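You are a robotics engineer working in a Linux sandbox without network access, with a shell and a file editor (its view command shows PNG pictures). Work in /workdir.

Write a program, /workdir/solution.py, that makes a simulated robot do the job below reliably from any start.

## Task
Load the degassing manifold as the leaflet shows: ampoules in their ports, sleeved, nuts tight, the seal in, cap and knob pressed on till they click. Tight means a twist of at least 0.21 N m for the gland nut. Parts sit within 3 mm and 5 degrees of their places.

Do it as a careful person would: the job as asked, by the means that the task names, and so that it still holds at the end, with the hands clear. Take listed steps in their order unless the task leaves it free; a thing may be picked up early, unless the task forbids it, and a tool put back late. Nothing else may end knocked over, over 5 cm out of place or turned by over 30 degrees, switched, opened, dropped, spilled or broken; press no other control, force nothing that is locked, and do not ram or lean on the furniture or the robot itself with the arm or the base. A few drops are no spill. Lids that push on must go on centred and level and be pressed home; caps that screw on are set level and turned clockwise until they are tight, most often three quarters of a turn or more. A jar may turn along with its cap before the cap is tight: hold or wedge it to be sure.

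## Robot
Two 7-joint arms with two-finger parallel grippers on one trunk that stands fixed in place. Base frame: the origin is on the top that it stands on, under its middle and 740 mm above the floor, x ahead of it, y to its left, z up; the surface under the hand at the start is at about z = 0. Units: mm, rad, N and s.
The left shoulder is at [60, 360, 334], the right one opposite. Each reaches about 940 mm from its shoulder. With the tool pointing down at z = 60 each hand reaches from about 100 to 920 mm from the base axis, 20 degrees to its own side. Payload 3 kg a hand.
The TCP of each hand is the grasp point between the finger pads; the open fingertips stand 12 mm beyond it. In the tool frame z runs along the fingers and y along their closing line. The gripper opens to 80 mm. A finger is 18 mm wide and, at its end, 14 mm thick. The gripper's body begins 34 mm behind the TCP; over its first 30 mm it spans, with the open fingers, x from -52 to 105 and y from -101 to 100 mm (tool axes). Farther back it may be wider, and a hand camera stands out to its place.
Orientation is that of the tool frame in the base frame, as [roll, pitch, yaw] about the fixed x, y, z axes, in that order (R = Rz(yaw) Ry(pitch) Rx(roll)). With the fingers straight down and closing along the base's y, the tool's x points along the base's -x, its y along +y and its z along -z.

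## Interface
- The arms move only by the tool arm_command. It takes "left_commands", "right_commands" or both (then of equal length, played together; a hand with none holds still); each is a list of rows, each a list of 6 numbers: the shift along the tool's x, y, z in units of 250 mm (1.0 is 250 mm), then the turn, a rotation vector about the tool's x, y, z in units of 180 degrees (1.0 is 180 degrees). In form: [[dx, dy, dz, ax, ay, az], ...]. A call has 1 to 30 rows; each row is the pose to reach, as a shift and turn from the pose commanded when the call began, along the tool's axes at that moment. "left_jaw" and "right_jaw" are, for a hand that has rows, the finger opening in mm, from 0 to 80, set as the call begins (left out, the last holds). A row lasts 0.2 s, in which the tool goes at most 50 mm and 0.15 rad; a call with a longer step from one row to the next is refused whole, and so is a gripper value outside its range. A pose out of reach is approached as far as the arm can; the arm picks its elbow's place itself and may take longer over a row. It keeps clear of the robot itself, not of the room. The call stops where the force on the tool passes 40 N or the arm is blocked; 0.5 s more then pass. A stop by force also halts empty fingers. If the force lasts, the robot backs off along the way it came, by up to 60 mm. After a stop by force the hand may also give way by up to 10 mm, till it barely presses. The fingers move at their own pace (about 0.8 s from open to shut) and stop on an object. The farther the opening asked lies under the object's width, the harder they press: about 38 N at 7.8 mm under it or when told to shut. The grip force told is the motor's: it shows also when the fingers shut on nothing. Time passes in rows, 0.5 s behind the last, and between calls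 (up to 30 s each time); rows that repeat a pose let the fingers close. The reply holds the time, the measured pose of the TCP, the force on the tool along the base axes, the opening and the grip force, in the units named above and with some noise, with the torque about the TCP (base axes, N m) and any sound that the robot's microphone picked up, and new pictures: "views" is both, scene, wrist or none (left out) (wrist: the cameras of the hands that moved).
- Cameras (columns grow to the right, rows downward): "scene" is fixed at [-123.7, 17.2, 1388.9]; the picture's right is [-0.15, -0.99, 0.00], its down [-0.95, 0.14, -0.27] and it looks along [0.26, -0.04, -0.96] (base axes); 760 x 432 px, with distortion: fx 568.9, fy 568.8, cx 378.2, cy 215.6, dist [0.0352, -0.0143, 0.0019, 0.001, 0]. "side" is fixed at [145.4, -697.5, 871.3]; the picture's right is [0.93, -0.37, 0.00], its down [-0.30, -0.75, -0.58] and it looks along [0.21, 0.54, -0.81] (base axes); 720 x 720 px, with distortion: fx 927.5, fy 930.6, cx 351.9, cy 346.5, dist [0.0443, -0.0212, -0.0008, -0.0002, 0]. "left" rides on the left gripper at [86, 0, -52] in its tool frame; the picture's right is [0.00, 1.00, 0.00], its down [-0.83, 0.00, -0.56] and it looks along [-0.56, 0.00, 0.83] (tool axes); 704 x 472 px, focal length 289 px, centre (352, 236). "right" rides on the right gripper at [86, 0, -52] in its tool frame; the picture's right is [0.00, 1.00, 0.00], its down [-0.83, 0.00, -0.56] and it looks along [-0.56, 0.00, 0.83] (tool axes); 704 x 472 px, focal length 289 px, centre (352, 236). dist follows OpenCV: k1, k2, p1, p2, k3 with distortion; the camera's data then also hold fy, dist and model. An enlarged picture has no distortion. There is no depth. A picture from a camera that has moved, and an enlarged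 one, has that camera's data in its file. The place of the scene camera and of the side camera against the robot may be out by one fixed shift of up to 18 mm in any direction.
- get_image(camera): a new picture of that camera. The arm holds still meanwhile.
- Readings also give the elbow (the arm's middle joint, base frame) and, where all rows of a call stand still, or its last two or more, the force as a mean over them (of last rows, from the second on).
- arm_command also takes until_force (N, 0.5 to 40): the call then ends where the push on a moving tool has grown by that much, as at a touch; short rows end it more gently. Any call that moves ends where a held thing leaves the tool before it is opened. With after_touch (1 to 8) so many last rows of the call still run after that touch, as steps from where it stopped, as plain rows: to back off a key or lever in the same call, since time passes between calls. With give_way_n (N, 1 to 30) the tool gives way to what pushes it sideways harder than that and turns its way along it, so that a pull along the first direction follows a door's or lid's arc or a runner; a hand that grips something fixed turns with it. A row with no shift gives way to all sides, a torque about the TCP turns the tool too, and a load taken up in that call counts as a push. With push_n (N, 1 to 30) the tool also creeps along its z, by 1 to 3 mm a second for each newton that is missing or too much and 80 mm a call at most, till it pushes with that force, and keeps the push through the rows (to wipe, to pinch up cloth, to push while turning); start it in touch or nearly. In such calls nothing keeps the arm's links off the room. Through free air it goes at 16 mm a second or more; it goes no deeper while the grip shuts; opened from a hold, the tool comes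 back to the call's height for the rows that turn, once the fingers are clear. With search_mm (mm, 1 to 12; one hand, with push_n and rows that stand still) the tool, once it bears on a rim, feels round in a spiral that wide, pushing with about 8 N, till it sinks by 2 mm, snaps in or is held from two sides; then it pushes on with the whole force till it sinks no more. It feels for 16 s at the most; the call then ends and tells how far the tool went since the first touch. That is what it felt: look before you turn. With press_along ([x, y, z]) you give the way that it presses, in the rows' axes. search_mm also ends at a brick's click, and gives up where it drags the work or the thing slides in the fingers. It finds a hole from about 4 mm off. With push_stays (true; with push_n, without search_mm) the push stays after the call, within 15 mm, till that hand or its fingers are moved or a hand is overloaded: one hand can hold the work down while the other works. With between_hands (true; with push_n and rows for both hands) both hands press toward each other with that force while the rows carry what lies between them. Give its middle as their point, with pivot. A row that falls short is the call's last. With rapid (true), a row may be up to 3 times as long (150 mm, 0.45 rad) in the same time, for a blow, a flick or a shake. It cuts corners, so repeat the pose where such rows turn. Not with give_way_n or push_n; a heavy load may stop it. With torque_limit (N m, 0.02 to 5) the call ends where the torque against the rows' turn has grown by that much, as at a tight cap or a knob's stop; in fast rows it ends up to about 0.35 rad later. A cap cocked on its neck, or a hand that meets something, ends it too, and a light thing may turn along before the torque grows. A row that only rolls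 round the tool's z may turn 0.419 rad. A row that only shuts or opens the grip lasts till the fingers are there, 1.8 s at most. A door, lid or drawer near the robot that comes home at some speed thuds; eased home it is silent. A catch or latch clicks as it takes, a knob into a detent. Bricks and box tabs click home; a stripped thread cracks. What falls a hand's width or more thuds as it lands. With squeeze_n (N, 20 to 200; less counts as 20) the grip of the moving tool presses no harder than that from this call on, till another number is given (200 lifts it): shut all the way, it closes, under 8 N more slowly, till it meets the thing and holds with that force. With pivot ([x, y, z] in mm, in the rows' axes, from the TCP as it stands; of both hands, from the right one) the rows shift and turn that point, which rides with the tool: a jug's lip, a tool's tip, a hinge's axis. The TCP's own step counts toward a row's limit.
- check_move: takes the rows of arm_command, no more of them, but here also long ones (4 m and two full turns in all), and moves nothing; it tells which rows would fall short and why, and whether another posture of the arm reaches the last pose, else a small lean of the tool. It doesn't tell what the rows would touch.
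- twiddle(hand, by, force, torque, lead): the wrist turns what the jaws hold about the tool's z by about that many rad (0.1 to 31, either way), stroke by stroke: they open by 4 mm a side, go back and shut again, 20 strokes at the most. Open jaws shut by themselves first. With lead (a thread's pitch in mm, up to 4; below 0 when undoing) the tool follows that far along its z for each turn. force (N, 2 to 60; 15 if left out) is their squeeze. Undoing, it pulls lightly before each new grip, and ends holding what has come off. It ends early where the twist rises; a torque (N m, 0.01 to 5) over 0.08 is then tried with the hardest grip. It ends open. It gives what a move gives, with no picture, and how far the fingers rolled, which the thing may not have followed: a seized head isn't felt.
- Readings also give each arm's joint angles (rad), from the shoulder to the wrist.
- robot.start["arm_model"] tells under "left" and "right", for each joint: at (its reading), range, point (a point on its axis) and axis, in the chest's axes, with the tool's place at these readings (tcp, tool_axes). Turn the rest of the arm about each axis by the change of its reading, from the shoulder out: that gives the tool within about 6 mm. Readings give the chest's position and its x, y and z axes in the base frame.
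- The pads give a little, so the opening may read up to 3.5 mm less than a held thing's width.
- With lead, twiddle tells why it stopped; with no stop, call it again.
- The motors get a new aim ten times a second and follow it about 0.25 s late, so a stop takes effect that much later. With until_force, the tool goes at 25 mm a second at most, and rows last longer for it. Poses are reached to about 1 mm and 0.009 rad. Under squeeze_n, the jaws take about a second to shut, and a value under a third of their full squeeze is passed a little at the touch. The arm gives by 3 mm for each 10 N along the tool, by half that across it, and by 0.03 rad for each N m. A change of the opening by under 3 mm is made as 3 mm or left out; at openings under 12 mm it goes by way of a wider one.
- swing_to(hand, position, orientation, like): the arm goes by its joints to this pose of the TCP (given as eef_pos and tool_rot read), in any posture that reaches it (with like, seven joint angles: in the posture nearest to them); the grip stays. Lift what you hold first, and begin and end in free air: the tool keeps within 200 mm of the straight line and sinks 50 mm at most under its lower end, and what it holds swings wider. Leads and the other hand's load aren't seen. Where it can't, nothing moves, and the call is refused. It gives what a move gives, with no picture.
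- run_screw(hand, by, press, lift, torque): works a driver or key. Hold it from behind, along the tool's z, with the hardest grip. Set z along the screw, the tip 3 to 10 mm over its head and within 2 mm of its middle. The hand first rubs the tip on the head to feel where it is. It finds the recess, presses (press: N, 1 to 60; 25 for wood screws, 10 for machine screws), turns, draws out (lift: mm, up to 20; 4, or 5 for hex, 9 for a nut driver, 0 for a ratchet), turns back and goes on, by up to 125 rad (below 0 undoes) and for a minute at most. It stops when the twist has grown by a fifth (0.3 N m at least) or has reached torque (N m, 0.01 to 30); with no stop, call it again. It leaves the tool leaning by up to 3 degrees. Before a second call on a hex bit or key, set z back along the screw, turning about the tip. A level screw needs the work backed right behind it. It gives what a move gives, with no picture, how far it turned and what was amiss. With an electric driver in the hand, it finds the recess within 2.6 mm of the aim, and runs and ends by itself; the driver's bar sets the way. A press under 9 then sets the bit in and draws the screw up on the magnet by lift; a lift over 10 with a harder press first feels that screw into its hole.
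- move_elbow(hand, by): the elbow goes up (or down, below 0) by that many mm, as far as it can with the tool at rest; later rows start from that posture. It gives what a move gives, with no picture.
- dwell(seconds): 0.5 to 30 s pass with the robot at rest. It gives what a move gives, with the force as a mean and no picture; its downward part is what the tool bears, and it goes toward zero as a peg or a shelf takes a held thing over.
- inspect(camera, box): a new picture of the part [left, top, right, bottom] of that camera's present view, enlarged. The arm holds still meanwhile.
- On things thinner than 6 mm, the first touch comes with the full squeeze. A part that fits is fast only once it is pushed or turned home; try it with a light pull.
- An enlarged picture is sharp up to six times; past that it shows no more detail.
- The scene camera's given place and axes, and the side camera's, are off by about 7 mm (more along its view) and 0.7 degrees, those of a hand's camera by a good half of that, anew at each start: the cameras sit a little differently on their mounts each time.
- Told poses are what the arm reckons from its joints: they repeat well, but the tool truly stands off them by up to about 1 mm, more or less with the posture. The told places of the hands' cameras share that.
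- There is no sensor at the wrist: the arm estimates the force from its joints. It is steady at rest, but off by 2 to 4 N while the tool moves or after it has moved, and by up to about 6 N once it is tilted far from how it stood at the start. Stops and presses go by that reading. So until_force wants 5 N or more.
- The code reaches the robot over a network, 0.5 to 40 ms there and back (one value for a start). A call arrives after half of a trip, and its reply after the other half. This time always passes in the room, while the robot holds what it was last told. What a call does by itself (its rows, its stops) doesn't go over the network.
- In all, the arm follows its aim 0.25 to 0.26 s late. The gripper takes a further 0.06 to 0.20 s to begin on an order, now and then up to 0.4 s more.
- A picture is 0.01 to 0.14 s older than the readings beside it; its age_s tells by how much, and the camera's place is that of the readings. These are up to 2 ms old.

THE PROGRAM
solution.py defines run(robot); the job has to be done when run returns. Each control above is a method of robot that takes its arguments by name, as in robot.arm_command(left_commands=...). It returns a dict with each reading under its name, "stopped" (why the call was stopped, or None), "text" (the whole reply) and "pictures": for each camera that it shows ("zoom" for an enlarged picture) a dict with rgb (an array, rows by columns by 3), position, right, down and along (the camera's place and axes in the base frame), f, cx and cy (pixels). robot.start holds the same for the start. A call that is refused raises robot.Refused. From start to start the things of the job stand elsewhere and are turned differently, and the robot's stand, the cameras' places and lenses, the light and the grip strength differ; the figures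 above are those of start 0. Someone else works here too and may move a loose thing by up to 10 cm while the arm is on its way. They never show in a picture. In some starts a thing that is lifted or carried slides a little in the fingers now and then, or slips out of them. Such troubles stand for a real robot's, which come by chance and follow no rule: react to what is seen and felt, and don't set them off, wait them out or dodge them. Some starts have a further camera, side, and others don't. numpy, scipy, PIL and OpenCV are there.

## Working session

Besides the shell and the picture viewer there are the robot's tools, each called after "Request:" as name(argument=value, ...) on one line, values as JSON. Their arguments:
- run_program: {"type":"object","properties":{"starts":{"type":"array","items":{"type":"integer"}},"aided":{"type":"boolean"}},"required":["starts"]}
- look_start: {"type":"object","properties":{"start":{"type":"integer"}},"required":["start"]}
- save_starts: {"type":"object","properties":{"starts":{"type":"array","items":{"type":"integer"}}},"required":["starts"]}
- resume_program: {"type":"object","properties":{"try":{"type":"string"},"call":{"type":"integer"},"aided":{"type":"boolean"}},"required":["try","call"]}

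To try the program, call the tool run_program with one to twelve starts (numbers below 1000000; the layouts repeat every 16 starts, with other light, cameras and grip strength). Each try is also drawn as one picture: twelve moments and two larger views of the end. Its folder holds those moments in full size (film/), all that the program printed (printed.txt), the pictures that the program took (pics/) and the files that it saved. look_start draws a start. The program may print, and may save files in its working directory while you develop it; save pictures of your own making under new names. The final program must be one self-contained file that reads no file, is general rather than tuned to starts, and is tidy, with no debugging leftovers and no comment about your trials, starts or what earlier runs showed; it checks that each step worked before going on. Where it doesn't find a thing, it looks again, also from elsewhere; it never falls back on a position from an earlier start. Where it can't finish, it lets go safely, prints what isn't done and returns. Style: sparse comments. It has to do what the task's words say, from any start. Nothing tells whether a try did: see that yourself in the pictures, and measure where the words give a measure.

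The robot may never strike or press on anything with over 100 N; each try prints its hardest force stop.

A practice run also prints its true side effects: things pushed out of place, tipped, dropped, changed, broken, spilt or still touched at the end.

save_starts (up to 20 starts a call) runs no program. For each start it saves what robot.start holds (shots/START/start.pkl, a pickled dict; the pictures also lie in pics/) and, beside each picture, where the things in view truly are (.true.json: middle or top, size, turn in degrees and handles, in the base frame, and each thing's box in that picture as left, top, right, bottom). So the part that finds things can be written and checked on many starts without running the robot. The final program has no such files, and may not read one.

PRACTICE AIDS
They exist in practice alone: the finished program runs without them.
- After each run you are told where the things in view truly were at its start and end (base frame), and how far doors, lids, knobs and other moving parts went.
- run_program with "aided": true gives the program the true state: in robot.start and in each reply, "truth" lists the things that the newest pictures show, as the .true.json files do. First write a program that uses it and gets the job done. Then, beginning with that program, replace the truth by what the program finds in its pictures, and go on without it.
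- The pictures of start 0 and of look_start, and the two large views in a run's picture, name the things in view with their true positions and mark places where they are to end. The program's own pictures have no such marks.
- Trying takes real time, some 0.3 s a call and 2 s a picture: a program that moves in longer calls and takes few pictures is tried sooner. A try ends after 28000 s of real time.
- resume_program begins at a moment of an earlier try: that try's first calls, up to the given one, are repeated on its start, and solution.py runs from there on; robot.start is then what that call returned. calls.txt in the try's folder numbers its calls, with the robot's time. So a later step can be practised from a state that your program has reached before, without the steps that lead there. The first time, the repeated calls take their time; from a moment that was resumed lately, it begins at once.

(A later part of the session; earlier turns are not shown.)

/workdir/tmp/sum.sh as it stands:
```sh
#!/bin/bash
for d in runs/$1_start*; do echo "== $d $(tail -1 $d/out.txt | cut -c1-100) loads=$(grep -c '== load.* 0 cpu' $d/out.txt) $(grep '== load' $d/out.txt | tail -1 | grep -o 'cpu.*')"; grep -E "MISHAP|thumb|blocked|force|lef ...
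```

Request:
run_program(starts=[66,82,98,114,122,138,89,105,79,85])

```text
start 66: the program ran to its end; ended at 948 s after 655 calls; force stops 2, the hardest at 40 N; side effects: none; picture: runs/045_start66/film.png
truly, at the start (base frame, mm): green banded ampoule middle [356.0, 129.0, 32.0], turned -90.0 degrees; seal sleeve middle [361.0, 470.0, 6.0], turned 78.0 degrees; red banded ampoule middle [356.0, 213.0, 32.0], turned -90.0 degrees; seal sleeve middle [135.0, 233.0, 6.0], turned 130.0 degrees; yellow banded ampoule middle [356.0, 87.0, 32.0], turned -90.0 degrees; seal sleeve middle [54.0, 490.0, 6.0], turned -129.0 degrees; blue banded ampoule middle [356.0, 171.0, 32.0], turned -90.0 degrees; seal sleeve middle [57.0, 231.0, 6.0], turned 71.0 degrees; port seal middle [152.0, 437.0, 6.0], turned 121.0 degrees; gland nut middle [450.0, -29.0, 12.0], turned -126.0 degrees; gland nut middle [80.0, 35.0, 12.0], turned 97.0 degrees; gland nut middle [372.0, -188.0, 12.0], turned -119.0 degrees; gland nut middle [199.0, -109.0, 12.0], turned -2.0 degrees; port cap middle [230.0, 418.0, 10.0], turned -135.0 degrees; vent knob middle [59.0, 98.0, 9.0], turned 68.0 degrees; manifold leaflet middle [493.0, 247.0, 133.0], turned -91.0 degrees
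truly, at the end (base frame, mm): green banded ampoule middle [236.0, 243.0, 70.0], turned -74.0 degrees; seal sleeve middle [235.0, 56.0, 60.0], turned 17.0 degrees; red banded ampoule middle [235.0, 181.0, 70.0], turned -45.0 degrees; seal sleeve middle [236.0, 243.0, 60.0], turned 114.0 degrees; yellow banded ampoule middle [235.0, 119.0, 70.0], turned -59.0 degrees; seal sleeve middle [235.0, 181.0, 60.0], turned 80.0 degrees; blue banded ampoule middle [235.0, 57.0, 70.0], turned -45.0 degrees; seal sleeve middle [235.0, 119.0, 60.0], turned 108.0 degrees; port seal middle [236.0, 304.0, 60.0], turned -17.0 degrees; gland nut middle [236.0, 243.0, 58.0], turned -117.0 degrees; gland nut middle [236.0, 181.0, 58.0], turned 135.0 degrees; gland nut middle [235.0, 119.0, 58.0], turned -53.0 degrees; gland nut middle [235.0, 57.0, 58.0], turned 8.0 degrees; port cap middle [164.0, 384.0, 10.0], turned -130.0 degrees; vent knob middle [489.0, -102.0, 9.0], turned -82.0 degrees
Not done: blue cap, orange knob (the cap is out of reach)

start 82: the program ran to its end; ended at 540 s after 372 calls; force stops 0; side effects: none; picture: runs/045_start82/film.png
truly, at the start (base frame, mm): green banded ampoule middle [356.0, 129.0, 32.0], turned -90.0 degrees; seal sleeve middle [361.0, 471.0, 6.0], turned 78.0 degrees; red banded ampoule middle [356.0, 213.0, 32.0], turned -90.0 degrees; seal sleeve middle [135.0, 233.0, 6.0], turned 130.0 degrees; yellow banded ampoule middle [356.0, 87.0, 32.0], turned -90.0 degrees; blue banded ampoule middle [356.0, 171.0, 32.0], turned -90.0 degrees; seal sleeve middle [57.0, 231.0, 6.0], turned 71.0 degrees; port seal middle [152.0, 437.0, 6.0], turned 121.0 degrees; gland nut middle [450.0, -29.0, 12.0], turned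 -126.0 degrees; gland nut middle [80.0, 35.0, 12.0], turned 97.0 degrees; gland nut middle [372.0, -188.0, 12.0], turned -119.0 degrees; gland nut middle [199.0, -109.0, 12.0], turned -2.0 degrees; port cap middle [230.0, 418.0, 10.0], turned -135.0 degrees; vent knob middle [59.0, 98.0, 9.0], turned 68.0 degrees; manifold leaflet middle [493.0, 247.0, 133.0], turned -91.0 degrees; degassing manifold block middle [236.0, 150.0, 33.0], turned -90.0 degrees
truly, at the end (base frame, mm): green banded ampoule middle [236.0, 243.0, 70.0], turned -75.0 degrees; seal sleeve middle [236.0, 120.0, 60.0], turned -101.0 degrees; red banded ampoule middle [236.0, 181.0, 70.0], turned -45.0 degrees; seal sleeve middle [236.0, 243.0, 60.0], turned -58.0 degrees; yellow banded ampoule middle [236.0, 119.0, 70.0], turned -60.0 degrees; seal sleeve middle [236.0, 181.0, 60.0], turned 81.0 degrees; blue banded ampoule middle [236.0, 58.0, 70.0], turned -45.0 degrees; seal sleeve middle [7.0, 250.0, 6.0], turned 74.0 degrees; port seal middle [152.0, 437.0, 6.0], turned 121.0 degrees; gland nut middle [411.0, -50.0, 12.0], turned -119.0 degrees; gland nut middle [411.0, -125.0, 12.0], turned 104.0 degrees; gland nut middle [372.0, -188.0, 12.0], turned -119.0 degrees; gland nut middle [199.0, -109.0, 12.0], turned -2.0 degrees; port cap middle [463.0, -201.0, 10.0], turned -143.0 degrees; vent knob middle [486.0, -100.0, 9.0], turned -83.0 degrees
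Not done: white sleeve, brass nut, brass nut, brass nut, brass nut, brown seal, blue cap, orange knob (the sleeve is out of reach)

start 98: the program ran to its end; ended at 856 s after 631 calls; force stops 3, the hardest at 40 N; side effects: none; picture: runs/045_start98/film.png
truly, at the start (base frame, mm): green banded ampoule middle [356.0, 129.0, 32.0], turned -90.0 degrees; seal sleeve middle [361.0, 471.0, 6.0], turned 78.0 degrees; red banded ampoule middle [356.0, 213.0, 32.0], turned -90.0 degrees; seal sleeve middle [135.0, 233.0, 6.0], turned 130.0 degrees; yellow banded ampoule middle [356.0, 87.0, 32.0], turned -90.0 degrees; seal sleeve middle [54.0, 490.0, 6.0], turned -129.0 degrees; blue banded ampoule middle [356.0, 171.0, 32.0], turned -90.0 degrees; seal sleeve middle [57.0, 231.0, 6.0], turned 71.0 degrees; port seal middle [152.0, 437.0, 6.0], turned 121.0 degrees; gland nut middle [450.0, -29.0, 12.0], turned -126.0 degrees; gland nut middle [80.0, 35.0, 12.0], turned 97.0 degrees; gland nut middle [372.0, -188.0, 12.0], turned -119.0 degrees; gland nut middle [199.0, -109.0, 12.0], turned -2.0 degrees; port cap middle [230.0, 418.0, 10.0], turned -135.0 degrees; vent knob middle [59.0, 98.0, 9.0], turned 68.0 degrees; manifold leaflet middle [493.0, 247.0, 133.0], turned -91.0 degrees
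truly, at the end (base frame, mm): green banded ampoule middle [236.0, 243.0, 70.0], turned -75.0 degrees; red banded ampoule middle [235.0, 181.0, 70.0], turned -46.0 degrees; seal sleeve middle [236.0, 243.0, 60.0], turned -58.0 degrees; yellow banded ampoule middle [235.0, 119.0, 70.0], turned -61.0 degrees; blue banded ampoule middle [235.0, 57.0, 70.0], turned -60.0 degrees; seal sleeve middle [235.0, 119.0, 60.0], turned 63.0 degrees; port seal middle [237.0, 305.0, 60.0], turned 2.0 degrees; gland nut middle [236.0, 243.0, 58.0], turned -126.0 degrees; gland nut middle [236.0, 181.0, 58.0], turned 164.0 degrees; gland nut middle [235.0, 119.0, 58.0], turned -80.0 degrees; gland nut middle [235.0, 57.0, 58.0], turned 9.0 degrees; port cap middle [237.0, 305.0, 59.0], turned -83.0 degrees; vent knob middle [234.0, -5.0, 63.0], turned -82.0 degrees

start 114: the program ran to its end; ended at 926 s after 638 calls; force stops 1, the hardest at 40 N; side effects: none; picture: runs/045_start114/film.png
truly, at the start (base frame, mm): green banded ampoule middle [356.0, 129.0, 32.0], turned -90.0 degrees; seal sleeve middle [361.0, 470.0, 6.0], turned 78.0 degrees; red banded ampoule middle [356.0, 213.0, 32.0], turned -90.0 degrees; seal sleeve middle [135.0, 233.0, 6.0], turned 130.0 degrees; yellow banded ampoule middle [356.0, 87.0, 32.0], turned -90.0 degrees; seal sleeve middle [54.0, 490.0, 6.0], turned -129.0 degrees; blue banded ampoule middle [356.0, 171.0, 32.0], turned -90.0 degrees; seal sleeve middle [57.0, 231.0, 6.0], turned 71.0 degrees; port seal middle [152.0, 437.0, 6.0], turned 121.0 degrees; gland nut middle [450.0, -29.0, 12.0], turned -126.0 degrees; gland nut middle [80.0, 35.0, 12.0], turned 97.0 degrees; gland nut middle [372.0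, -188.0, 12.0], turned -119.0 degrees; gland nut middle [199.0, -109.0, 12.0], turned -2.0 degrees; port cap middle [230.0, 418.0, 10.0], turned -135.0 degrees; vent knob middle [59.0, 98.0, 9.0], turned 68.0 degrees; manifold leaflet middle [493.0, 247.0, 133.0], turned -91.0 degrees
truly, at the end (base frame, mm): green banded ampoule middle [236.0, 243.0, 70.0], turned -75.0 degrees; seal sleeve middle [235.0, 56.0, 60.0], turned 18.0 degrees; red banded ampoule middle [236.0, 181.0, 70.0], turned -45.0 degrees; seal sleeve middle [236.0, 243.0, 60.0], turned -57.0 degrees; yellow banded ampoule middle [236.0, 119.0, 70.0], turned -60.0 degrees; seal sleeve middle [236.0, 119.0, 60.0], turned 110.0 degrees; blue banded ampoule middle [236.0, 57.0, 70.0], turned -60.0 degrees; seal sleeve middle [236.0, 181.0, 60.0], turned -169.0 degrees; port seal middle [236.0, 305.0, 60.0], turned -8.0 degrees; gland nut middle [236.0, 243.0, 58.0], turned -124.0 degrees; gland nut middle [236.0, 181.0, 58.0], turned -129.0 degrees; gland nut middle [236.0, 119.0, 58.0], turned -121.0 degrees; gland nut middle [236.0, 57.0, 58.0], turned 17.0 degrees; port cap middle [236.0, 305.0, 59.0], turned -83.0 degrees; vent knob middle [235.0, -5.0, 63.0], turned 23.0 degrees

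start 122: the program ran to its end; ended at 968 s after 699 calls; force stops 0; side effects: none; picture: runs/045_start122/film.png
truly, at the start (base frame, mm): green banded ampoule middle [356.0, 179.0, 32.0], turned -90.0 degrees; seal sleeve middle [97.0, 222.0, 6.0], turned 103.0 degrees; red banded ampoule middle [356.0, 263.0, 32.0], turned -90.0 degrees; seal sleeve middle [357.0, 529.0, 6.0], turned 45.0 degrees; yellow banded ampoule middle [356.0, 137.0, 32.0], turned -90.0 degrees; seal sleeve middle [410.0, 415.0, 6.0], turned -24.0 degrees; blue banded ampoule middle [356.0, 221.0, 32.0], turned -90.0 degrees; seal sleeve middle [129.0, 264.0, 6.0], turned -39.0 degrees; port seal middle [153.0, 465.0, 6.0], turned -37.0 degrees; gland nut middle [33.0, -153.0, 12.0], turned -130.0 degrees; gland nut middle [346.0, -84.0, 12.0], turned -67.0 degrees; gland nut middle [186.0, -193.0, 12.0], turned -111.0 degrees; gland nut middle [233.0, -100.0, 12.0], turned 61.0 degrees; port cap middle [419.0, 561.0, 10.0], turned -22.0 degrees; vent knob middle [127.0, 139.0, 9.0], turned -38.0 degrees; manifold leaflet middle [517.0, 115.0, 133.0], turned -94.0 degrees
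truly, at the end (base frame, mm): green banded ampoule middle [237.0, 292.0, 70.0], turned -75.0 degrees; seal sleeve middle [237.0, 230.0, 60.0], turned -174.0 degrees; red banded ampoule middle [237.0, 230.0, 70.0], turned -90.0 degrees; seal sleeve middle [236.0, 168.0, 60.0], turned 0.0 degrees; yellow banded ampoule middle [236.0, 168.0, 70.0], turned -90.0 degrees; seal sleeve middle [236.0, 106.0, 60.0], turned -25.0 degrees; blue banded ampoule middle [236.0, 106.0, 70.0], turned -90.0 degrees; seal sleeve middle [237.0, 292.0, 60.0], turned 61.0 degrees; gland nut middle [236.0, 230.0, 58.0], turned 84.0 degrees; gland nut middle [236.0, 292.0, 58.0], turned 10.0 degrees; gland nut middle [236.0, 168.0, 58.0], turned -24.0 degrees; gland nut middle [236.0, 106.0, 58.0], turned 42.0 degrees; port cap middle [236.0, 354.0, 59.0], turned 69.0 degrees; vent knob middle [235.0, 44.0, 63.0], turned -53.0 degrees

start 138: the program ran to its end; ended at 439 s after 301 calls; force stops 0; side effects: none; picture: runs/045_start138/film.png
truly, at the start (base frame, mm): green banded ampoule middle [356.0, 179.0, 32.0], turned -90.0 degrees; seal sleeve middle [97.0, 222.0, 6.0], turned 103.0 degrees; red banded ampoule middle [356.0, 263.0, 32.0], turned -90.0 degrees; seal sleeve middle [357.0, 529.0, 6.0], turned 45.0 degrees; yellow banded ampoule middle [356.0, 137.0, 32.0], turned -90.0 degrees; seal sleeve middle [410.0, 415.0, 6.0], turned -24.0 degrees; blue banded ampoule middle [356.0, 221.0, 32.0], turned -90.0 degrees; seal sleeve middle [129.0, 264.0, 6.0], turned -39.0 degrees; port seal middle [153.0, 465.0, 6.0], turned -37.0 degrees; gland nut middle [33.0, -153.0, 12.0], turned -130.0 degrees; gland nut middle [346.0, -84.0, 12.0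], turned -67.0 degrees; gland nut middle [186.0, -193.0, 12.0], turned -111.0 degrees; gland nut middle [233.0, -100.0, 12.0], turned 61.0 degrees; port cap middle [419.0, 561.0, 10.0], turned -22.0 degrees; vent knob middle [127.0, 139.0, 9.0], turned -38.0 degrees; manifold leaflet middle [517.0, 115.0, 133.0], turned -94.0 degrees
truly, at the end (base frame, mm): green banded ampoule middle [236.0, 293.0, 70.0], turned -15.0 degrees; seal sleeve middle [236.0, 293.0, 60.0], turned 171.0 degrees; red banded ampoule middle [236.0, 231.0, 70.0], turned -75.0 degrees; seal sleeve middle [236.0, 231.0, 60.0], turned 31.0 degrees; yellow banded ampoule middle [236.0, 169.0, 70.0], turned -90.0 degrees; seal sleeve middle [236.0, 169.0, 60.0], turned -30.0 degrees; blue banded ampoule middle [236.0, 108.0, 70.0], turned -90.0 degrees; seal sleeve middle [129.0, 264.0, 6.0], turned -39.0 degrees; port seal middle [153.0, 465.0, 6.0], turned -37.0 degrees; gland nut middle [136.0, -25.0, 12.0], turned -157.0 degrees; gland nut middle [346.0, -84.0, 12.0], turned -67.0 degrees; gland nut middle [186.0, -193.0, 12.0], turned -111.0 degrees; gland nut middle [233.0, -100.0, 12.0], turned 61.0 degrees; port cap middle [419.0, 561.0, 10.0], turned -22.0 degrees; vent knob middle [127.0, 139.0, 9.0], turned -38.0 degrees; degassing manifold block middle [236.0, 200.0, 33.0], turned -90.0 degrees
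Not done: white sleeve, brass nut, brass nut, brass nut, brass nut, brown seal, blue cap, orange knob (the left arm cannot get there)
The hands are not parked (the left arm cannot get there)

start 89: the program ran to its end; ended at 821 s after 617 calls; force stops 0; side effects: none; picture: runs/045_start89/film.png
truly, at the start (base frame, mm): green banded ampoule middle [406.0, 229.0, 32.0], turned -90.0 degrees; seal sleeve middle [403.0, 409.0, 6.0], turned 139.0 degrees; red banded ampoule middle [406.0, 313.0, 32.0], turned -90.0 degrees; seal sleeve middle [392.0, 503.0, 6.0], turned 101.0 degrees; yellow banded ampoule middle [406.0, 187.0, 32.0], turned -90.0 degrees; seal sleeve middle [274.0, 518.0, 6.0], turned -146.0 degrees; blue banded ampoule middle [406.0, 271.0, 32.0], turned -90.0 degrees; seal sleeve middle [471.0, 558.0, 6.0], turned 30.0 degrees; port seal middle [259.0, 596.0, 6.0], turned 83.0 degrees; gland nut middle [242.0, -36.0, 12.0], turned 6.0 degrees; gland nut middle [327.0, -118.0, 12.0], turned 29.0 degrees; gland nut middle [393.0, -20.0, 12.0], turned -163.0 degrees; gland nut middle [149.0, -7.0, 12.0], turned -12.0 degrees; port cap middle [111.0, 246.0, 10.0], turned -121.0 degrees; vent knob middle [418.0, 101.0, 9.0], turned 46.0 degrees; manifold leaflet middle [571.0, 230.0, 133.0], turned -93.0 degrees
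truly, at the end (base frame, mm): green banded ampoule middle [287.0, 342.0, 70.0], turned -75.0 degrees; seal sleeve middle [286.0, 218.0, 60.0], turned 91.0 degrees; red banded ampoule middle [286.0, 280.0, 70.0], turned -90.0 degrees; seal sleeve middle [285.0, 156.0, 60.0], turned 62.0 degrees; yellow banded ampoule middle [286.0, 218.0, 70.0], turned -90.0 degrees; seal sleeve middle [287.0, 342.0, 60.0], turned 146.0 degrees; blue banded ampoule middle [286.0, 156.0, 70.0], turned -90.0 degrees; seal sleeve middle [286.0, 280.0, 60.0], turned -2.0 degrees; port seal middle [287.0, 404.0, 60.0], turned -68.0 degrees; gland nut middle [286.0, 280.0, 58.0], turned 21.0 degrees; gland nut middle [286.0, 218.0, 58.0], turned 75.0 degrees; gland nut middle [287.0, 342.0, 58.0], turned -132.0 degrees; gland nut middle [285.0, 156.0, 58.0], turned -33.0 degrees; port cap middle [287.0, 404.0, 59.0], turned 96.0 degrees; vent knob middle [285.0, 94.0, 63.0], turned 122.0 degrees

start 105: the program ran to its end; ended at 863 s after 656 calls; force stops 0; side effects: none; picture: runs/045_start105/film.png
truly, at the start (base frame, mm): green banded ampoule middle [406.0, 229.0, 32.0], turned -90.0 degrees; seal sleeve middle [403.0, 409.0, 6.0], turned 139.0 degrees; red banded ampoule middle [406.0, 313.0, 32.0], turned -90.0 degrees; seal sleeve middle [392.0, 503.0, 6.0], turned 101.0 degrees; yellow banded ampoule middle [406.0, 187.0, 32.0], turned -90.0 degrees; seal sleeve middle [274.0, 518.0, 6.0], turned -146.0 degrees; blue banded ampoule middle [406.0, 271.0, 32.0], turned -90.0 degrees; seal sleeve middle [471.0, 558.0, 6.0], turned 30.0 degrees; port seal middle [259.0, 596.0, 6.0], turned 83.0 degrees; gland nut middle [242.0, -36.0, 12.0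], turned 6.0 degrees; gland nut middle [327.0, -118.0, 12.0], turned 29.0 degrees; gland nut middle [393.0, -20.0, 12.0], turned -163.0 degrees; gland nut middle [149.0, -7.0, 12.0], turned -12.0 degrees; port cap middle [111.0, 246.0, 10.0], turned -121.0 degrees; vent knob middle [418.0, 101.0, 9.0], turned 46.0 degrees; manifold leaflet middle [571.0, 230.0, 133.0], turned -93.0 degrees
truly, at the end (base frame, mm): green banded ampoule middle [287.0, 343.0, 70.0], turned -90.0 degrees; seal sleeve middle [286.0, 219.0, 60.0], turned 86.0 degrees; red banded ampoule middle [286.0, 281.0, 70.0], turned -90.0 degrees; seal sleeve middle [286.0, 157.0, 60.0], turned 48.0 degrees; yellow banded ampoule middle [286.0, 219.0, 70.0], turned -90.0 degrees; seal sleeve middle [287.0, 343.0, 60.0], turned 146.0 degrees; blue banded ampoule middle [286.0, 157.0, 70.0], turned -90.0 degrees; seal sleeve middle [287.0, 281.0, 60.0], turned -15.0 degrees; port seal middle [287.0, 404.0, 60.0], turned -65.0 degrees; gland nut middle [286.0, 280.0, 58.0], turned 15.0 degrees; gland nut middle [285.0, 156.0, 58.0], turned 77.0 degrees; gland nut middle [286.0, 342.0, 58.0], turned -160.0 degrees; gland nut middle [286.0, 218.0, 58.0], turned -43.0 degrees; port cap middle [287.0, 404.0, 59.0], turned 96.0 degrees; vent knob middle [285.0, 94.0, 63.0], turned 121.0 degrees

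start 79: the program ran to its end; ended at 706 s after 538 calls; force stops 4, the hardest at 40 N; side effects: none; picture: runs/045_start79/film.png
truly, at the start (base frame, mm): green banded ampoule middle [456.0, 79.0, 32.0], turned -90.0 degrees; seal sleeve middle [411.0, 373.0, 6.0], turned 176.0 degrees; red banded ampoule middle [456.0, 163.0, 32.0], turned -90.0 degrees; seal sleeve middle [425.0, 214.0, 6.0], turned 152.0 degrees; yellow banded ampoule middle [456.0, 37.0, 32.0], turned -90.0 degrees; seal sleeve middle [343.0, 512.0, 6.0], turned -5.0 degrees; blue banded ampoule middle [456.0, 121.0, 32.0], turned -90.0 degrees; seal sleeve middle [262.0, 416.0, 6.0], turned -145.0 degrees; port seal middle [469.0, 392.0, 6.0], turned 161.0 degrees; gland nut middle [366.0, -180.0, 12.0], turned 95.0 degrees; gland nut middle [213.0, -5.0, 12.0], turned -29.0 degrees; gland nut middle [432.0, -92.0, 12.0], turned 3.0 degrees; gland nut middle [288.0, -251.0, 12.0], turned 137.0 degrees; port cap middle [188.0, 118.0, 10.0], turned -132.0 degrees; vent knob middle [528.0, -225.0, 9.0], turned 166.0 degrees; manifold leaflet middle [624.0, 99.0, 133.0], turned -90.0 degrees
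truly, at the end (base frame, mm): green banded ampoule middle [335.0, 193.0, 70.0], turned -61.0 degrees; seal sleeve middle [334.0, 69.0, 60.0], turned 131.0 degrees; red banded ampoule middle [335.0, 132.0, 70.0], turned -61.0 degrees; seal sleeve middle [335.0, 194.0, 60.0], turned 136.0 degrees; yellow banded ampoule middle [334.0, 69.0, 70.0], turned -75.0 degrees; seal sleeve middle [334.0, 7.0, 60.0], turned -111.0 degrees; blue banded ampoule middle [334.0, 7.0, 70.0], turned -61.0 degrees; seal sleeve middle [335.0, 132.0, 60.0], turned -102.0 degrees; port seal middle [336.0, 256.0, 60.0], turned -124.0 degrees; gland nut middle [333.0, 7.0, 58.0], turned 74.0 degrees; gland nut middle [334.0, 131.0, 58.0], turned -53.0 degrees; gland nut middle [335.0, 193.0, 58.0], turned 45.0 degrees; gland nut middle [334.0, 69.0, 58.0], turned 101.0 degrees; port cap middle [335.0, 255.0, 59.0], turned -147.0 degrees; vent knob middle [333.0, -55.0, 63.0], turned 136.0 degrees

start 85: the program ran to its end; ended at 707 s after 520 calls; force stops 0; side effects: none; picture: runs/045_start85/film.png
truly, at the start (base frame, mm): green banded ampoule middle [456.0, 129.0, 32.0], turned -90.0 degrees; seal sleeve middle [168.0, 158.0, 6.0], turned 159.0 degrees; red banded ampoule middle [456.0, 213.0, 32.0], turned -90.0 degrees; seal sleeve middle [429.0, 483.0, 6.0], turned 5.0 degrees; yellow banded ampoule middle [456.0, 87.0, 32.0], turned -90.0 degrees; seal sleeve middle [238.0, 261.0, 6.0], turned 138.0 degrees; blue banded ampoule middle [456.0, 171.0, 32.0], turned -90.0 degrees; seal sleeve middle [483.0, 321.0, 6.0], turned 20.0 degrees; port seal middle [216.0, 481.0, 6.0], turned -79.0 degrees; gland nut middle [466.0, -8.0, 12.0], turned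 133.0 degrees; gland nut middle [310.0, -139.0, 12.0], turned -97.0 degrees; gland nut middle [410.0, -173.0, 12.0], turned 136.0 degrees; gland nut middle [209.0, -150.0, 12.0], turned 176.0 degrees; port cap middle [431.0, 372.0, 10.0], turned 78.0 degrees; vent knob middle [501.0, -100.0, 9.0], turned 72.0 degrees; manifold leaflet middle [630.0, 150.0, 133.0], turned -90.0 degrees
truly, at the end (base frame, mm): green banded ampoule middle [335.0, 243.0, 70.0], turned -75.0 degrees; seal sleeve middle [336.0, 181.0, 60.0], turned 158.0 degrees; red banded ampoule middle [335.0, 181.0, 70.0], turned -90.0 degrees; seal sleeve middle [336.0, 57.0, 60.0], turned -87.0 degrees; yellow banded ampoule middle [335.0, 119.0, 70.0], turned -75.0 degrees; seal sleeve middle [335.0, 243.0, 60.0], turned 123.0 degrees; blue banded ampoule middle [335.0, 57.0, 70.0], turned -90.0 degrees; seal sleeve middle [335.0, 119.0, 60.0], turned 4.0 degrees; port seal middle [336.0, 305.0, 60.0], turned -103.0 degrees; gland nut middle [336.0, 243.0, 58.0], turned -168.0 degrees; gland nut middle [335.0, 119.0, 58.0], turned -59.0 degrees; gland nut middle [335.0, 181.0, 58.0], turned -168.0 degrees; gland nut middle [335.0, 57.0, 58.0], turned -175.0 degrees; port cap middle [336.0, 305.0, 59.0], turned -5.0 degrees; vent knob middle [335.0, -5.0, 63.0], turned 116.0 degrees
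```

```bash
cd /workdir; bash tmp/sum.sh 045 | grep -v "stopped in row" | awk '{k=$0; sub(/^[0-9]+ [0-9.]+ /,"",k); gsub(/ [0-9]+ /," ",k); if(k!=p) print; p=k}' | cut -c1-160
```

```text
== runs/045_start105 END loads=15 cpu 52.6
9 9.2 MISHAP overlook 0 the manifold, its rack and its leaflet are not all in sight
37 41.0 MISHAP calibrate 0 there is no place to look from
320 427.9 MISHAP load 0 the part slipped out of the fingers
== runs/045_start114 END loads=15 cpu 62.0
== runs/045_start122 END loads=15 cpu 66.9
21 22.5 MISHAP calibrate 0 there is no place to look from
66 89.0 MISHAP clear_corners 0 the right arm cannot get there
561 774.0 MISHAP load 0 the nut has been moved
== runs/045_start138 END loads=8 cpu 106.3
21 22.4 MISHAP calibrate 0 there is no place to look from
47 69.0 MISHAP clear_corners 0 the nut has been moved
50 73.5 MISHAP clear_corners 1 the left arm cannot get there
80 139.5 MISHAP clear_corners 6 the right arm cannot get there
238 342.8 MISHAP load 0 the right arm was held up
294 427.5 MISHAP load 1 the left arm was held up
295 428.2 MISHAP load 2 the left arm cannot get there
300 438.0 MISHAP load 3 the left arm was held up
301 438.7 MISHAP load 4 the left arm cannot get there
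301 438.7 MISHAP withdraw 0 the left arm cannot get there
Not done: white sleeve, brass nut, brass nut, brass nut, brass nut, brown seal, blue cap, orange knob (the left arm cannot get there)
The hands are not parked (the left arm cannot get there)
== runs/045_start66 END loads=14 cpu 92.4
83 117.1 MISHAP clear_corners 0 the part slipped out of the fingers
84 117.7 swing_to ['stopped (right hand): the held thing left the tool; the commanded pose']
91 131.0 MISHAP clear_corners 1 the cap has been moved
100 146.5 MISHAP clear_corners 2 the hand met something on its way down
177 283.5 MISHAP clear_corners 3 the cap is out of reach
620 899.3 MISHAP load 0 the cap is out of reach
Not done: blue cap, orange knob (the cap is out of reach)
== runs/045_start79 END loads=15 cpu 25.6
== runs/045_start82 END loads=8 cpu 100.1
142 221.3 MISHAP clear_corners 0 the sleeve has been moved
147 232.8 MISHAP clear_corners 1 the sleeve is out of reach
321 459.3 MISHAP load 0 the sleeve is out of reach
333 471.5 MISHAP load 1 the right arm cannot get there
337 480.4 MISHAP load 2 the sleeve is out of reach
Not done: white sleeve, brass nut, brass nut, brass nut, brass nut, brown seal, blue cap, orange knob (the sleeve is out of reach)
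== runs/045_start85 END loads=15 cpu 27.1
== runs/045_start89 END loads=15 cpu 46.9
21 22.1 MISHAP calibrate 0 there is no place to look from
== runs/045_start98 END loads=15 cpu 59.4
```

```bash
cd /workdir && grep -n "== load" runs/045_start138/out.txt | tail -14 | head -3; awk '/== load sleeve white -93 0/{f=1} f' runs/045_start138/out.txt | cut -c1-250 | head -50
```

```text
137:232 331.5 == load sleeve white -31 0 cpu 66.8
144:239 343.5 == load sleeve white -31 1 cpu 69.9
164:278 399.5 == load sleeve white -93 0 cpu 73.3
278 399.5 == load sleeve white -93 0 cpu 73.3
278 399.5 free <white sleeve [127.7 263.3   0. ] [0. 0. 1.]> <right cost 5.3 at [105. 250.  75.] z [-0.21  0.79 -0.58] y [0.94 0.32 0.09] open 80>
279 403.9   swing True right [173.  73. 122.] [1.25 0.12 0.03 2.56 0.75 0.5  0.24]
280 407.0   swing True right [105. 250.  75.] [ 1.5   0.54 -0.03  2.11  2.51  0.52  0.25]
282 408.1 approach <white sleeve [127.7 263.3   0. ] [0. 0. 1.]> <white sleeve [128.  263.7   0. ] [0. 0. 1.]> <right cost 5.3 at [106. 250.  75.] z [-0.21  0.79 -0.58] y [0.94 0.32 0.09] open 80>
284 410.4 arm_command ['right hand out of reach, approached as far as the arm can: row 4 (row ']
284 410.4 MISHAP load 0 the right arm was held up
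285 411.1 == load sleeve white -93 1 cpu 76.2
285 411.1 free <white sleeve [128.  263.7   0. ] [0. 0. 1.]> <left cost 4.8 at [106. 250.  75.] z [-0.21  0.79 -0.58] y [0.94 0.32 0.09] open 80>
286 415.3   swing True right [ 96. 130. 184.] [1.44 0.02 0.04 2.56 2.44 0.45 0.33]
287 418.6   swing True right [ 401. -115.  476.] [ 0.41 -0.46 -0.05  2.25  0.61  1.42  0.05]
288 420.1   swing True right [ 370. -330.  550.] [ 0.1  -0.72  0.    2.16  0.    1.7   0.1 ]
289 421.9   swing True left [286.  11. 415.] [ 0.66 -0.59  0.35  2.45  0.    1.08 -0.08]
290 423.9   swing True left [106. 250.  75.] [ 1.31  0.1  -0.06  2.94 -0.05  1.06  0.1 ]
292 425.2 approach <white sleeve [128.  263.7   0. ] [0. 0. 1.]> <white sleeve [128.9 264.    0. ] [0. 0. 1.]> <left cost 4.8 at [107. 250.  75.] z [-0.21  0.79 -0.58] y [0.94 0.32 0.09] open 80>
294 427.5 arm_command ['left hand out of reach, approached as far as the arm can: row 4 (row 4']
294 427.5 MISHAP load 1 the left arm was held up
295 428.2 == load sleeve white -93 2 cpu 79.3
295 428.2 free <white sleeve [128.9 264.    0. ] [0. 0. 1.]> <left cost 4.9 at [107. 250.  75.] z [-0.21  0.79 -0.58] y [0.94 0.32 0.09] open 80>
295 428.2 MISHAP load 2 the left arm cannot get there
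295 428.2 == load sleeve white -93 3 cpu 82.0
295 428.2 free <white sleeve [128.9 264.    0. ] [0. 0. 1.]> <left cost 4.9 at [107. 250.  75.] z [-0.21  0.79 -0.58] y [0.94 0.32 0.09] open 80>
296 435.0   swing True left [107. 250.  75.] [ 0.67  0.12  0.53  2.93 -0.14  1.06  0.17]
298 435.7 approach <white sleeve [128.9 264.    0. ] [0. 0. 1.]> <white sleeve [128.8 263.9   0. ] [0. 0. 1.]> <left cost 4.9 at [107. 250.  75.] z [-0.21  0.79 -0.58] y [0.94 0.32 0.09] open 80>
300 438.0 arm_command ['left hand out of reach, approached as far as the arm can: row 4 (row 4']
300 438.0 MISHAP load 3 the left arm was held up
301 438.7 == load sleeve white -93 4 cpu 84.7
301 438.7 free <white sleeve [128.8 263.9   0. ] [0. 0. 1.]> <left cost 5.2 at [107. 250.  75.] z [-0.21  0.79 -0.58] y [0.94 0.32 0.09] open 80>
301 438.7 MISHAP load 4 the left arm cannot get there
301 438.7 == load sleeve white -93 5 cpu 88.0
301 438.7 free <white sleeve [128.8 263.9   0. ] [0. 0. 1.]> <right cost 7.1 at [107. 250.  75.] z [-0.21  0.79 -0.58] y [0.94 0.32 0.09] open 80>
301 438.7 MISHAP load 5 the left arm cannot get there
301 438.7 == load sleeve white -93 6 cpu 91.0
301 438.7 free <white sleeve [128.8 263.9   0. ] [0. 0. 1.]> <right cost 7.1 at [107. 250.  75.] z [-0.21  0.79 -0.58] y [0.94 0.32 0.09] open 80>
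301 438.7 MISHAP load 6 the left arm cannot get there
301 438.7 == load sleeve white -93 7 cpu 94.1
301 438.7 free <white sleeve [128.8 263.9   0. ] [0. 0. 1.]> <right cost 7.1 at [107. 250.  75.] z [-0.21  0.79 -0.58] y [0.94 0.32 0.09] open 80>
301 438.7 MISHAP load 7 the left arm cannot get there
301 438.7 == load sleeve white -93 8 cpu 97.2
301 438.7 free <white sleeve [128.8 263.9   0. ] [0. 0. 1.]> <right cost 7.1 at [107. 250.  75.] z [-0.21  0.79 -0.58] y [0.94 0.32 0.09] open 80>
301 438.7 MISHAP load 8 the left arm cannot get there
301 438.7 == load sleeve white -93 9 cpu 100.2
301 438.7 free <white sleeve [128.8 263.9   0. ] [0. 0. 1.]> <right cost 7.1 at [107. 250.  75.] z [-0.21  0.79 -0.58] y [0.94 0.32 0.09] open 80>
301 438.7 MISHAP load 9 the left arm cannot get there
301 438.7 == load sleeve white -93 10 cpu 103.2
301 438.7 free <white sleeve [128.8 263.9   0. ] [0. 0. 1.]> <right cost 7.1 at [107. 250.  75.] z [-0.21  0.79 -0.58] y [0.94 0.32 0.09] open 80>
301 438.7 MISHAP load 10 the left arm cannot get there
301 438.7 == load sleeve white -93 11 cpu 106.3
301 438.7 free <white sleeve [128.8 263.9   0. ] [0. 0. 1.]> <right cost 7.1 at [107. 250.  75.] z [-0.21  0.79 -0.58] y [0.94 0.32 0.09] open 80>
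301 438.7 MISHAP load 11 the left arm cannot get there
```

```bash
cd /workdir && sed -n 1,150p runs/045_start138/out.txt | grep -v "== load\|aim\|seated\|verify" | cut -c1-230 | head -90
```

```text
3 4.3   swing True left [330. 200. 420.] [ 0.46 -0.53 -0.03  2.33  0.15  1.71  0.43]
6 6.4   swing True left [370. 330. 550.] [ 0.1  -0.72  0.    2.16  0.    1.7   0.1 ]
7 8.7   swing True right [ 330. -200.  420.] [ 0.46 -0.53 -0.03  2.33  0.15  1.71  0.43]
10 12.4   swing True right [269. 202. 150.] [ 1.21  0.4   0.    2.03  0.    0.71 -0.36]
18 21.7   swing True right [296.  30. 340.] [ 0.87 -0.16  0.04  2.21  0.29  1.32  0.81]
21 22.4 MISHAP calibrate 0 there is no place to look from
22 24.5   swing True right [ 370. -330.  550.] [ 0.1  -0.72  0.    2.16  0.    1.7   0.1 ]
23 26.8   swing True left [265.  80. 150.] [ 0.94 -0.23 -0.    2.89 -0.    0.48 -0.63]
31 38.8   swing True left [295. 370. 340.] [-0.04 -0.79  0.    2.7  -0.01  1.58 -0.03]
34 39.5 gaze [-25.09 167.13  12.  ] 280 [('nut', 'brass')]
35 45.1   swing True left [ -4. 212. 364.] [ 1.62 -1.15  0.35  2.78  0.11  1.81 -0.52]
36 46.9   swing True left [-104.  159.  199.] [ 1.93 -0.56  0.52  2.91  0.03  1.05 -0.69]
38 47.6 gaze [  -1.85 -125.82   12.  ] 280 [('nut', 'brass')]
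39 54.2   swing True left [ -2. 201. 329.] [ 1.72 -1.19  0.27  2.9   0.1   1.66 -0.47]
40 56.7   swing True left [285.  32. 215.] [ 0.6  -0.3   0.4   2.72  0.15  0.67  0.07]
41 58.7   swing True left [ 127. -119.  199.] [0.76 0.06 0.57 2.38 0.5  0.83 1.07]
43 59.4 survey [235.62 200.11  -0.  ] [355.29 201.11   0.01] [420.95 124.24  -0.07] [array([ 1.79, -3.98,  0.43, -0.  , -0.  , -0.  ]), array([-0.48, -3.89,  0.74, -0.01,  0.01,  0.  ])] [<yellow ampoule [356.4 135.9   0. ] [0. 0.
43 59.4 free <brass nut [  33.5 -152.7    0. ] [0. 0. 1.]> <left cost 2.6 at [  35. -152.   71.] z [-0.29 -0.08 -0.96] y [ 0.26 -0.97  0.  ] open 46.0>
44 65.4   swing True left [ 105. -128.  167.] [0.63 0.26 0.78 2.28 0.13 0.89 0.67]
45 68.0   swing True left [  35. -152.   71.] [ 0.29  1.    1.13  2.29 -1.12  0.65 -0.67]
47 69.0 MISHAP clear_corners 0 the nut has been moved
47 69.0 gaze [  32.56 -153.01   12.  ] 280 [('nut', 'brass')]
48 72.8   swing True left [ 111. -144.  199.] [0.8  0.11 0.58 2.34 0.49 0.79 1.17]
50 73.5 free <brass nut [ -51.3 -126.5    0. ] [0. 0. 1.]> <left cost 2.7 at [ -52. -130.   71.] z [ 0.07  0.56 -0.83] y [ 0.99 -0.13  0.  ] open 46.0>
50 73.5 MISHAP clear_corners 1 the left arm cannot get there
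50 73.5 free <brass nut [ -51.3 -126.5    0. ] [0. 0. 1.]> <left cost 3.1 at [ -55. -128.   71.] z [ 0.63  0.26 -0.73] y [ 0.38 -0.92  0.  ] open 46.0>
50 73.5 MISHAP clear_corners 2 the left arm cannot get there
50 73.5 free <brass nut [ -51.3 -126.5    0. ] [0. 0. 1.]> <left cost 3.4 at [ -53. -129.   71.] z [ 0.34  0.45 -0.83] y [ 0.79 -0.61  0.  ] open 46.0>
50 73.5 MISHAP clear_corners 3 the left arm cannot get there
50 73.5 free <brass nut [ -51.3 -126.5    0. ] [0. 0. 1.]> <left cost 3.9 at [ -53. -131.   71.] z [ 0.3   0.72 -0.62] y [ 0.92 -0.38  0.  ] open 58.0>
50 73.5 MISHAP clear_corners 4 the left arm cannot get there
50 73.5 free <brass nut [ -51.3 -126.5    0. ] [0. 0. 1.]> <left cost 3.9 at [ -56. -128.   71.] z [ 0.76  0.2  -0.62] y [ 0.26 -0.97  0.  ] open 58.0>
50 73.5 MISHAP clear_corners 5 the left arm cannot get there
50 73.5 free <brass nut [ -51.3 -126.5    0. ] [0. 0. 1.]> <left cost 4.1 at [ -46. -130.   71.] z [-0.59  0.34 -0.73] y [0.5  0.87 0.  ] open 46.0>
51 105.4   swing True left [331. -43. 172.] [0.59 0.19 0.27 2.27 0.42 0.97 1.25]
52 107.6   swing True left [ -46. -130.   71.] [1.07 0.6  0.53 2.12 0.43 0.94 0.72]
54 108.3 approach <brass nut [ -51.3 -126.5    0. ] [0. 0. 1.]> <brass nut [ -51.2 -125.9    0. ] [0. 0. 1.]> <left cost 4.1 at [ -45. -129.   71.] z [-0.59  0.34 -0.73] y [0.5  0.87 0.  ] open 46.0>
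59 115.9 picked <brass nut [-6.1 -0.  16.5] [ 0.68  0.   -0.73]> 30.3
60 118.6   swing True left [ 46. -80.  72.] [1.2  0.5  0.28 2.15 0.23 1.13 0.38]
61 119.8   swing True left [137. -31.  71.] [1.35 0.47 0.01 2.16 0.03 1.26 0.03]
67 127.5 put <brass nut [135.6 -24.9   0. ] [0. 0. 1.]> <left cost 0.5 at [137. -31.  71.] z [-0.18  0.66 -0.73] y [0.97 0.26 0.  ] open 46.3>
67 127.5 free <white sleeve [ 97.4 222.3   0. ] [0. 0. 1.]> <right cost 3.2 at [101. 220.  71.] z [-0.59  0.34 -0.73] y [0.5  0.87 0.  ] open 36.0>
68 131.9   swing True left [370. 330. 550.] [ 0.1  -0.72  0.    2.16  0.    1.7   0.1 ]
69 133.4   swing True right [ 401. -124.  480.] [ 0.41 -0.45  0.04  2.17  0.34  1.46  0.29]
70 REFUSED swing_to {'position': array([100.92, 220.24,  71.42]), 'like': array([1.32, 0.54, 0.07, 2.11, 1.31, 0.7 , 0.76])} it found no way there; nothing moved
70 133.4   swing False right [ 401. -124.  480.] [1.32 0.54 0.07 2.11 1.31 0.7  0.76]
71 135.1   swing True right [275. 172. 273.] [0.95 0.14 0.06 2.13 0.92 1.   0.57]
72 REFUSED swing_to {'position': array([100.92, 220.24,  71.42]), 'like': array([1.32, 0.54, 0.07, 2.11, 1.31, 0.7 , 0.76])} it found no way there; nothing moved
72 135.1   swing False right [275. 172. 273.] [1.32 0.54 0.07 2.11 1.31 0.7  0.76]
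73 136.1   swing True right [173. 221. 157.] [1.16 0.38 0.08 2.12 1.15 0.82 0.69]
74 REFUSED swing_to {'position': array([100.92, 220.24,  71.42]), 'like': array([1.32, 0.54, 0.07, 2.11, 1.31, 0.7 , 0.76])} it found no way there; nothing moved
74 136.1   swing False right [173. 221. 157.] [1.32 0.54 0.07 2.11 1.31 0.7  0.76]
75 137.2   swing True right [119. 221. 143.] [1.28 0.38 0.06 2.15 1.2  0.76 0.84]
76 REFUSED swing_to {'position': array([100.92, 220.24,  71.42]), 'like': array([1.32, 0.54, 0.07, 2.11, 1.31, 0.7 , 0.76])} it found no way there; nothing moved
76 137.2   swing False right [119. 221. 143.] [1.32 0.54 0.07 2.11 1.31 0.7  0.76]
77 138.4   swing True right [ 92. 101.  71.] [1.26 0.33 0.09 2.47 1.46 0.68 0.53]
78 REFUSED swing_to {'position': array([100.92, 220.24,  71.42]), 'like': array([1.32, 0.54, 0.07, 2.11, 1.31, 0.7 , 0.76])} it found no way there; nothing moved
78 138.4   swing False right [ 92. 101.  71.] [1.32 0.54 0.07 2.11 1.31 0.7  0.76]
79 139.5   swing True right [ 98. 174.  72.] [1.29 0.45 0.08 2.25 1.37 0.69 0.67]
80 REFUSED swing_to {'position': array([100.92, 220.24,  71.42]), 'like': array([1.32, 0.54, 0.07, 2.11, 1.31, 0.7 , 0.76])} it found no way there; nothing moved
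80 139.5   swing False right [ 98. 174.  72.] [1.32 0.54 0.07 2.11 1.31 0.7  0.76]
80 139.5 MISHAP clear_corners 6 the right arm cannot get there
81 142.4   swing True right [292. 177.  93.] [1.11 0.49 0.02 2.05 0.34 0.66 0.37]
82 143.6   swing True right [357. 178. 100.] [ 1.07  0.53 -0.    1.97  0.    0.64  0.28]
84 144.9 approach <green ampoule [356.6 177.7   0. ] [0. 0. 1.]> <green ampoule [356.1 179.    0. ] [0. 0. 1.]> <right cost 2.5 at [356. 179. 100.] z [ 0.  0. -1.] y [-0.71  0.71  0.  ] open 28.0>
89 151.9 picked <green ampoule [ 0.1 -0.1 44.7] [-0.  0. -1.]> 11.1
90 153.5   swing True right [296. 236. 163.] [ 0.81  0.55  0.43  1.79 -0.28  0.93 -0.13]
91 154.7   swing True right [236. 293. 125.] [ 0.68  0.81  0.75  1.66 -0.66  0.94 -0.41]
101 164.9   swing True right [266. 285. 128.] [ 0.79  0.75  0.56  1.63 -0.45  0.95 -0.52]
102 166.5   swing True right [356. 264. 100.] [ 1.13  0.72 -0.    1.62  0.    0.8  -0.7 ]
104 167.4 approach <red ampoule [356.3 264.3   0. ] [0. 0. 1.]> <red ampoule [355.6 263.2   0. ] [0. 0. 1.]> <right cost 1.2 at [356. 263. 100.] z [ 0.  0. -1.] y [-0.97 -0.26  0.  ] open 28.0>
109 174.2 picked <red ampoule [ 0.1 -0.1 44.9] [-0.  0. -1.]> 11.1
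110 175.4   swing True right [296. 247. 163.] [ 1.2   0.51  0.    1.81 -0.    0.82 -0.76]
111 176.3   swing True right [236. 231. 125.] [ 1.28  0.48 -0.    1.97  0.    0.69 -0.81]
121 187.0   swing True right [356. 136. 100.] [ 1.03  0.45  0.    2.12  0.    0.58 -1.32]
123 187.9 approach <yellow ampoule [356.4 135.9   0. ] [0. 0. 1.]> <yellow ampoule [355.5 136.8   0. ] [0. 0. 1.]> <right cost 1.5 at [355. 137. 100.] z [ 0.  0. -1.] y [-0.71 -0.71  0.  ] open 28.0>
128 195.0 picked <yellow ampoule [-0.4  0.1 44.9] [-0. -0. -1.]> 11.5
129 196.1   swing True right [295. 153. 162.] [ 1.11  0.29  0.03  2.17 -0.02  0.69 -1.2 ]
130 197.1   swing True right [236. 169. 125.] [ 1.25  0.35  0.    2.2   0.    0.6  -1.11]
140 207.1   swing True right [357. 220. 100.] [ 1.1   0.62 -0.    1.81  0.    0.71 -1.  ]
142 208.0 approach <blue ampoule [356.9 219.8   0. ] [0. 0. 1.]> <blue ampoule [355.6 220.9   0. ] [0. 0. 1.]> <right cost 1.5 at [356. 221. 100.] z [ 0.  0. -1.] y [-0.87 -0.5   0.  ] open 28.0>
147 214.9 picked <blue ampoule [-0.6 -0.1 45.5] [ 0.  0. -1.]> 11.5
148 216.3   swing True right [295. 164. 162.] [ 1.14  0.31  0.01  2.13 -0.01  0.7  -0.94]
149 217.4   swing True right [236. 107. 125.] [ 1.21  0.22  0.    2.4   0.    0.52 -0.88]
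158 226.1 free <white sleeve [ 97.4 222.3   0. ] [0. 0. 1.]> <right cost 3.5 at [ 99. 221.  71.] z [-0.35  0.26 -0.9 ] y [-0.61 -0.79  0.  ] open 36.0>
159 229.5   swing True right [202. 135. 171.] [ 1.05  0.15  0.22  2.36  0.09  0.61 -1.02]
160 231.0   swing True right [ 99. 221.  71.] [ 0.83  0.61  0.63  2.22  0.31  0.23 -1.45]
162 231.9 approach <white sleeve [ 97.4 222.3   0. ] [0. 0. 1.]> <white sleeve [ 96.9 221.8   0. ] [0. 0. 1.]> <right cost 3.5 at [ 99. 220.  71.] z [-0.35  0.26 -0.9 ] y [-0.61 -0.79  0.  ] open 36.0>
167 238.9 picked <white sleeve [ 4.7 -0.  15.8] [-0.43  0.   -0.9 ]> 19.6
168 243.9   swing True right [193.  86. 331.] [ 0.38 -0.23  0.78  2.23  0.37  1.26 -2.53]
```

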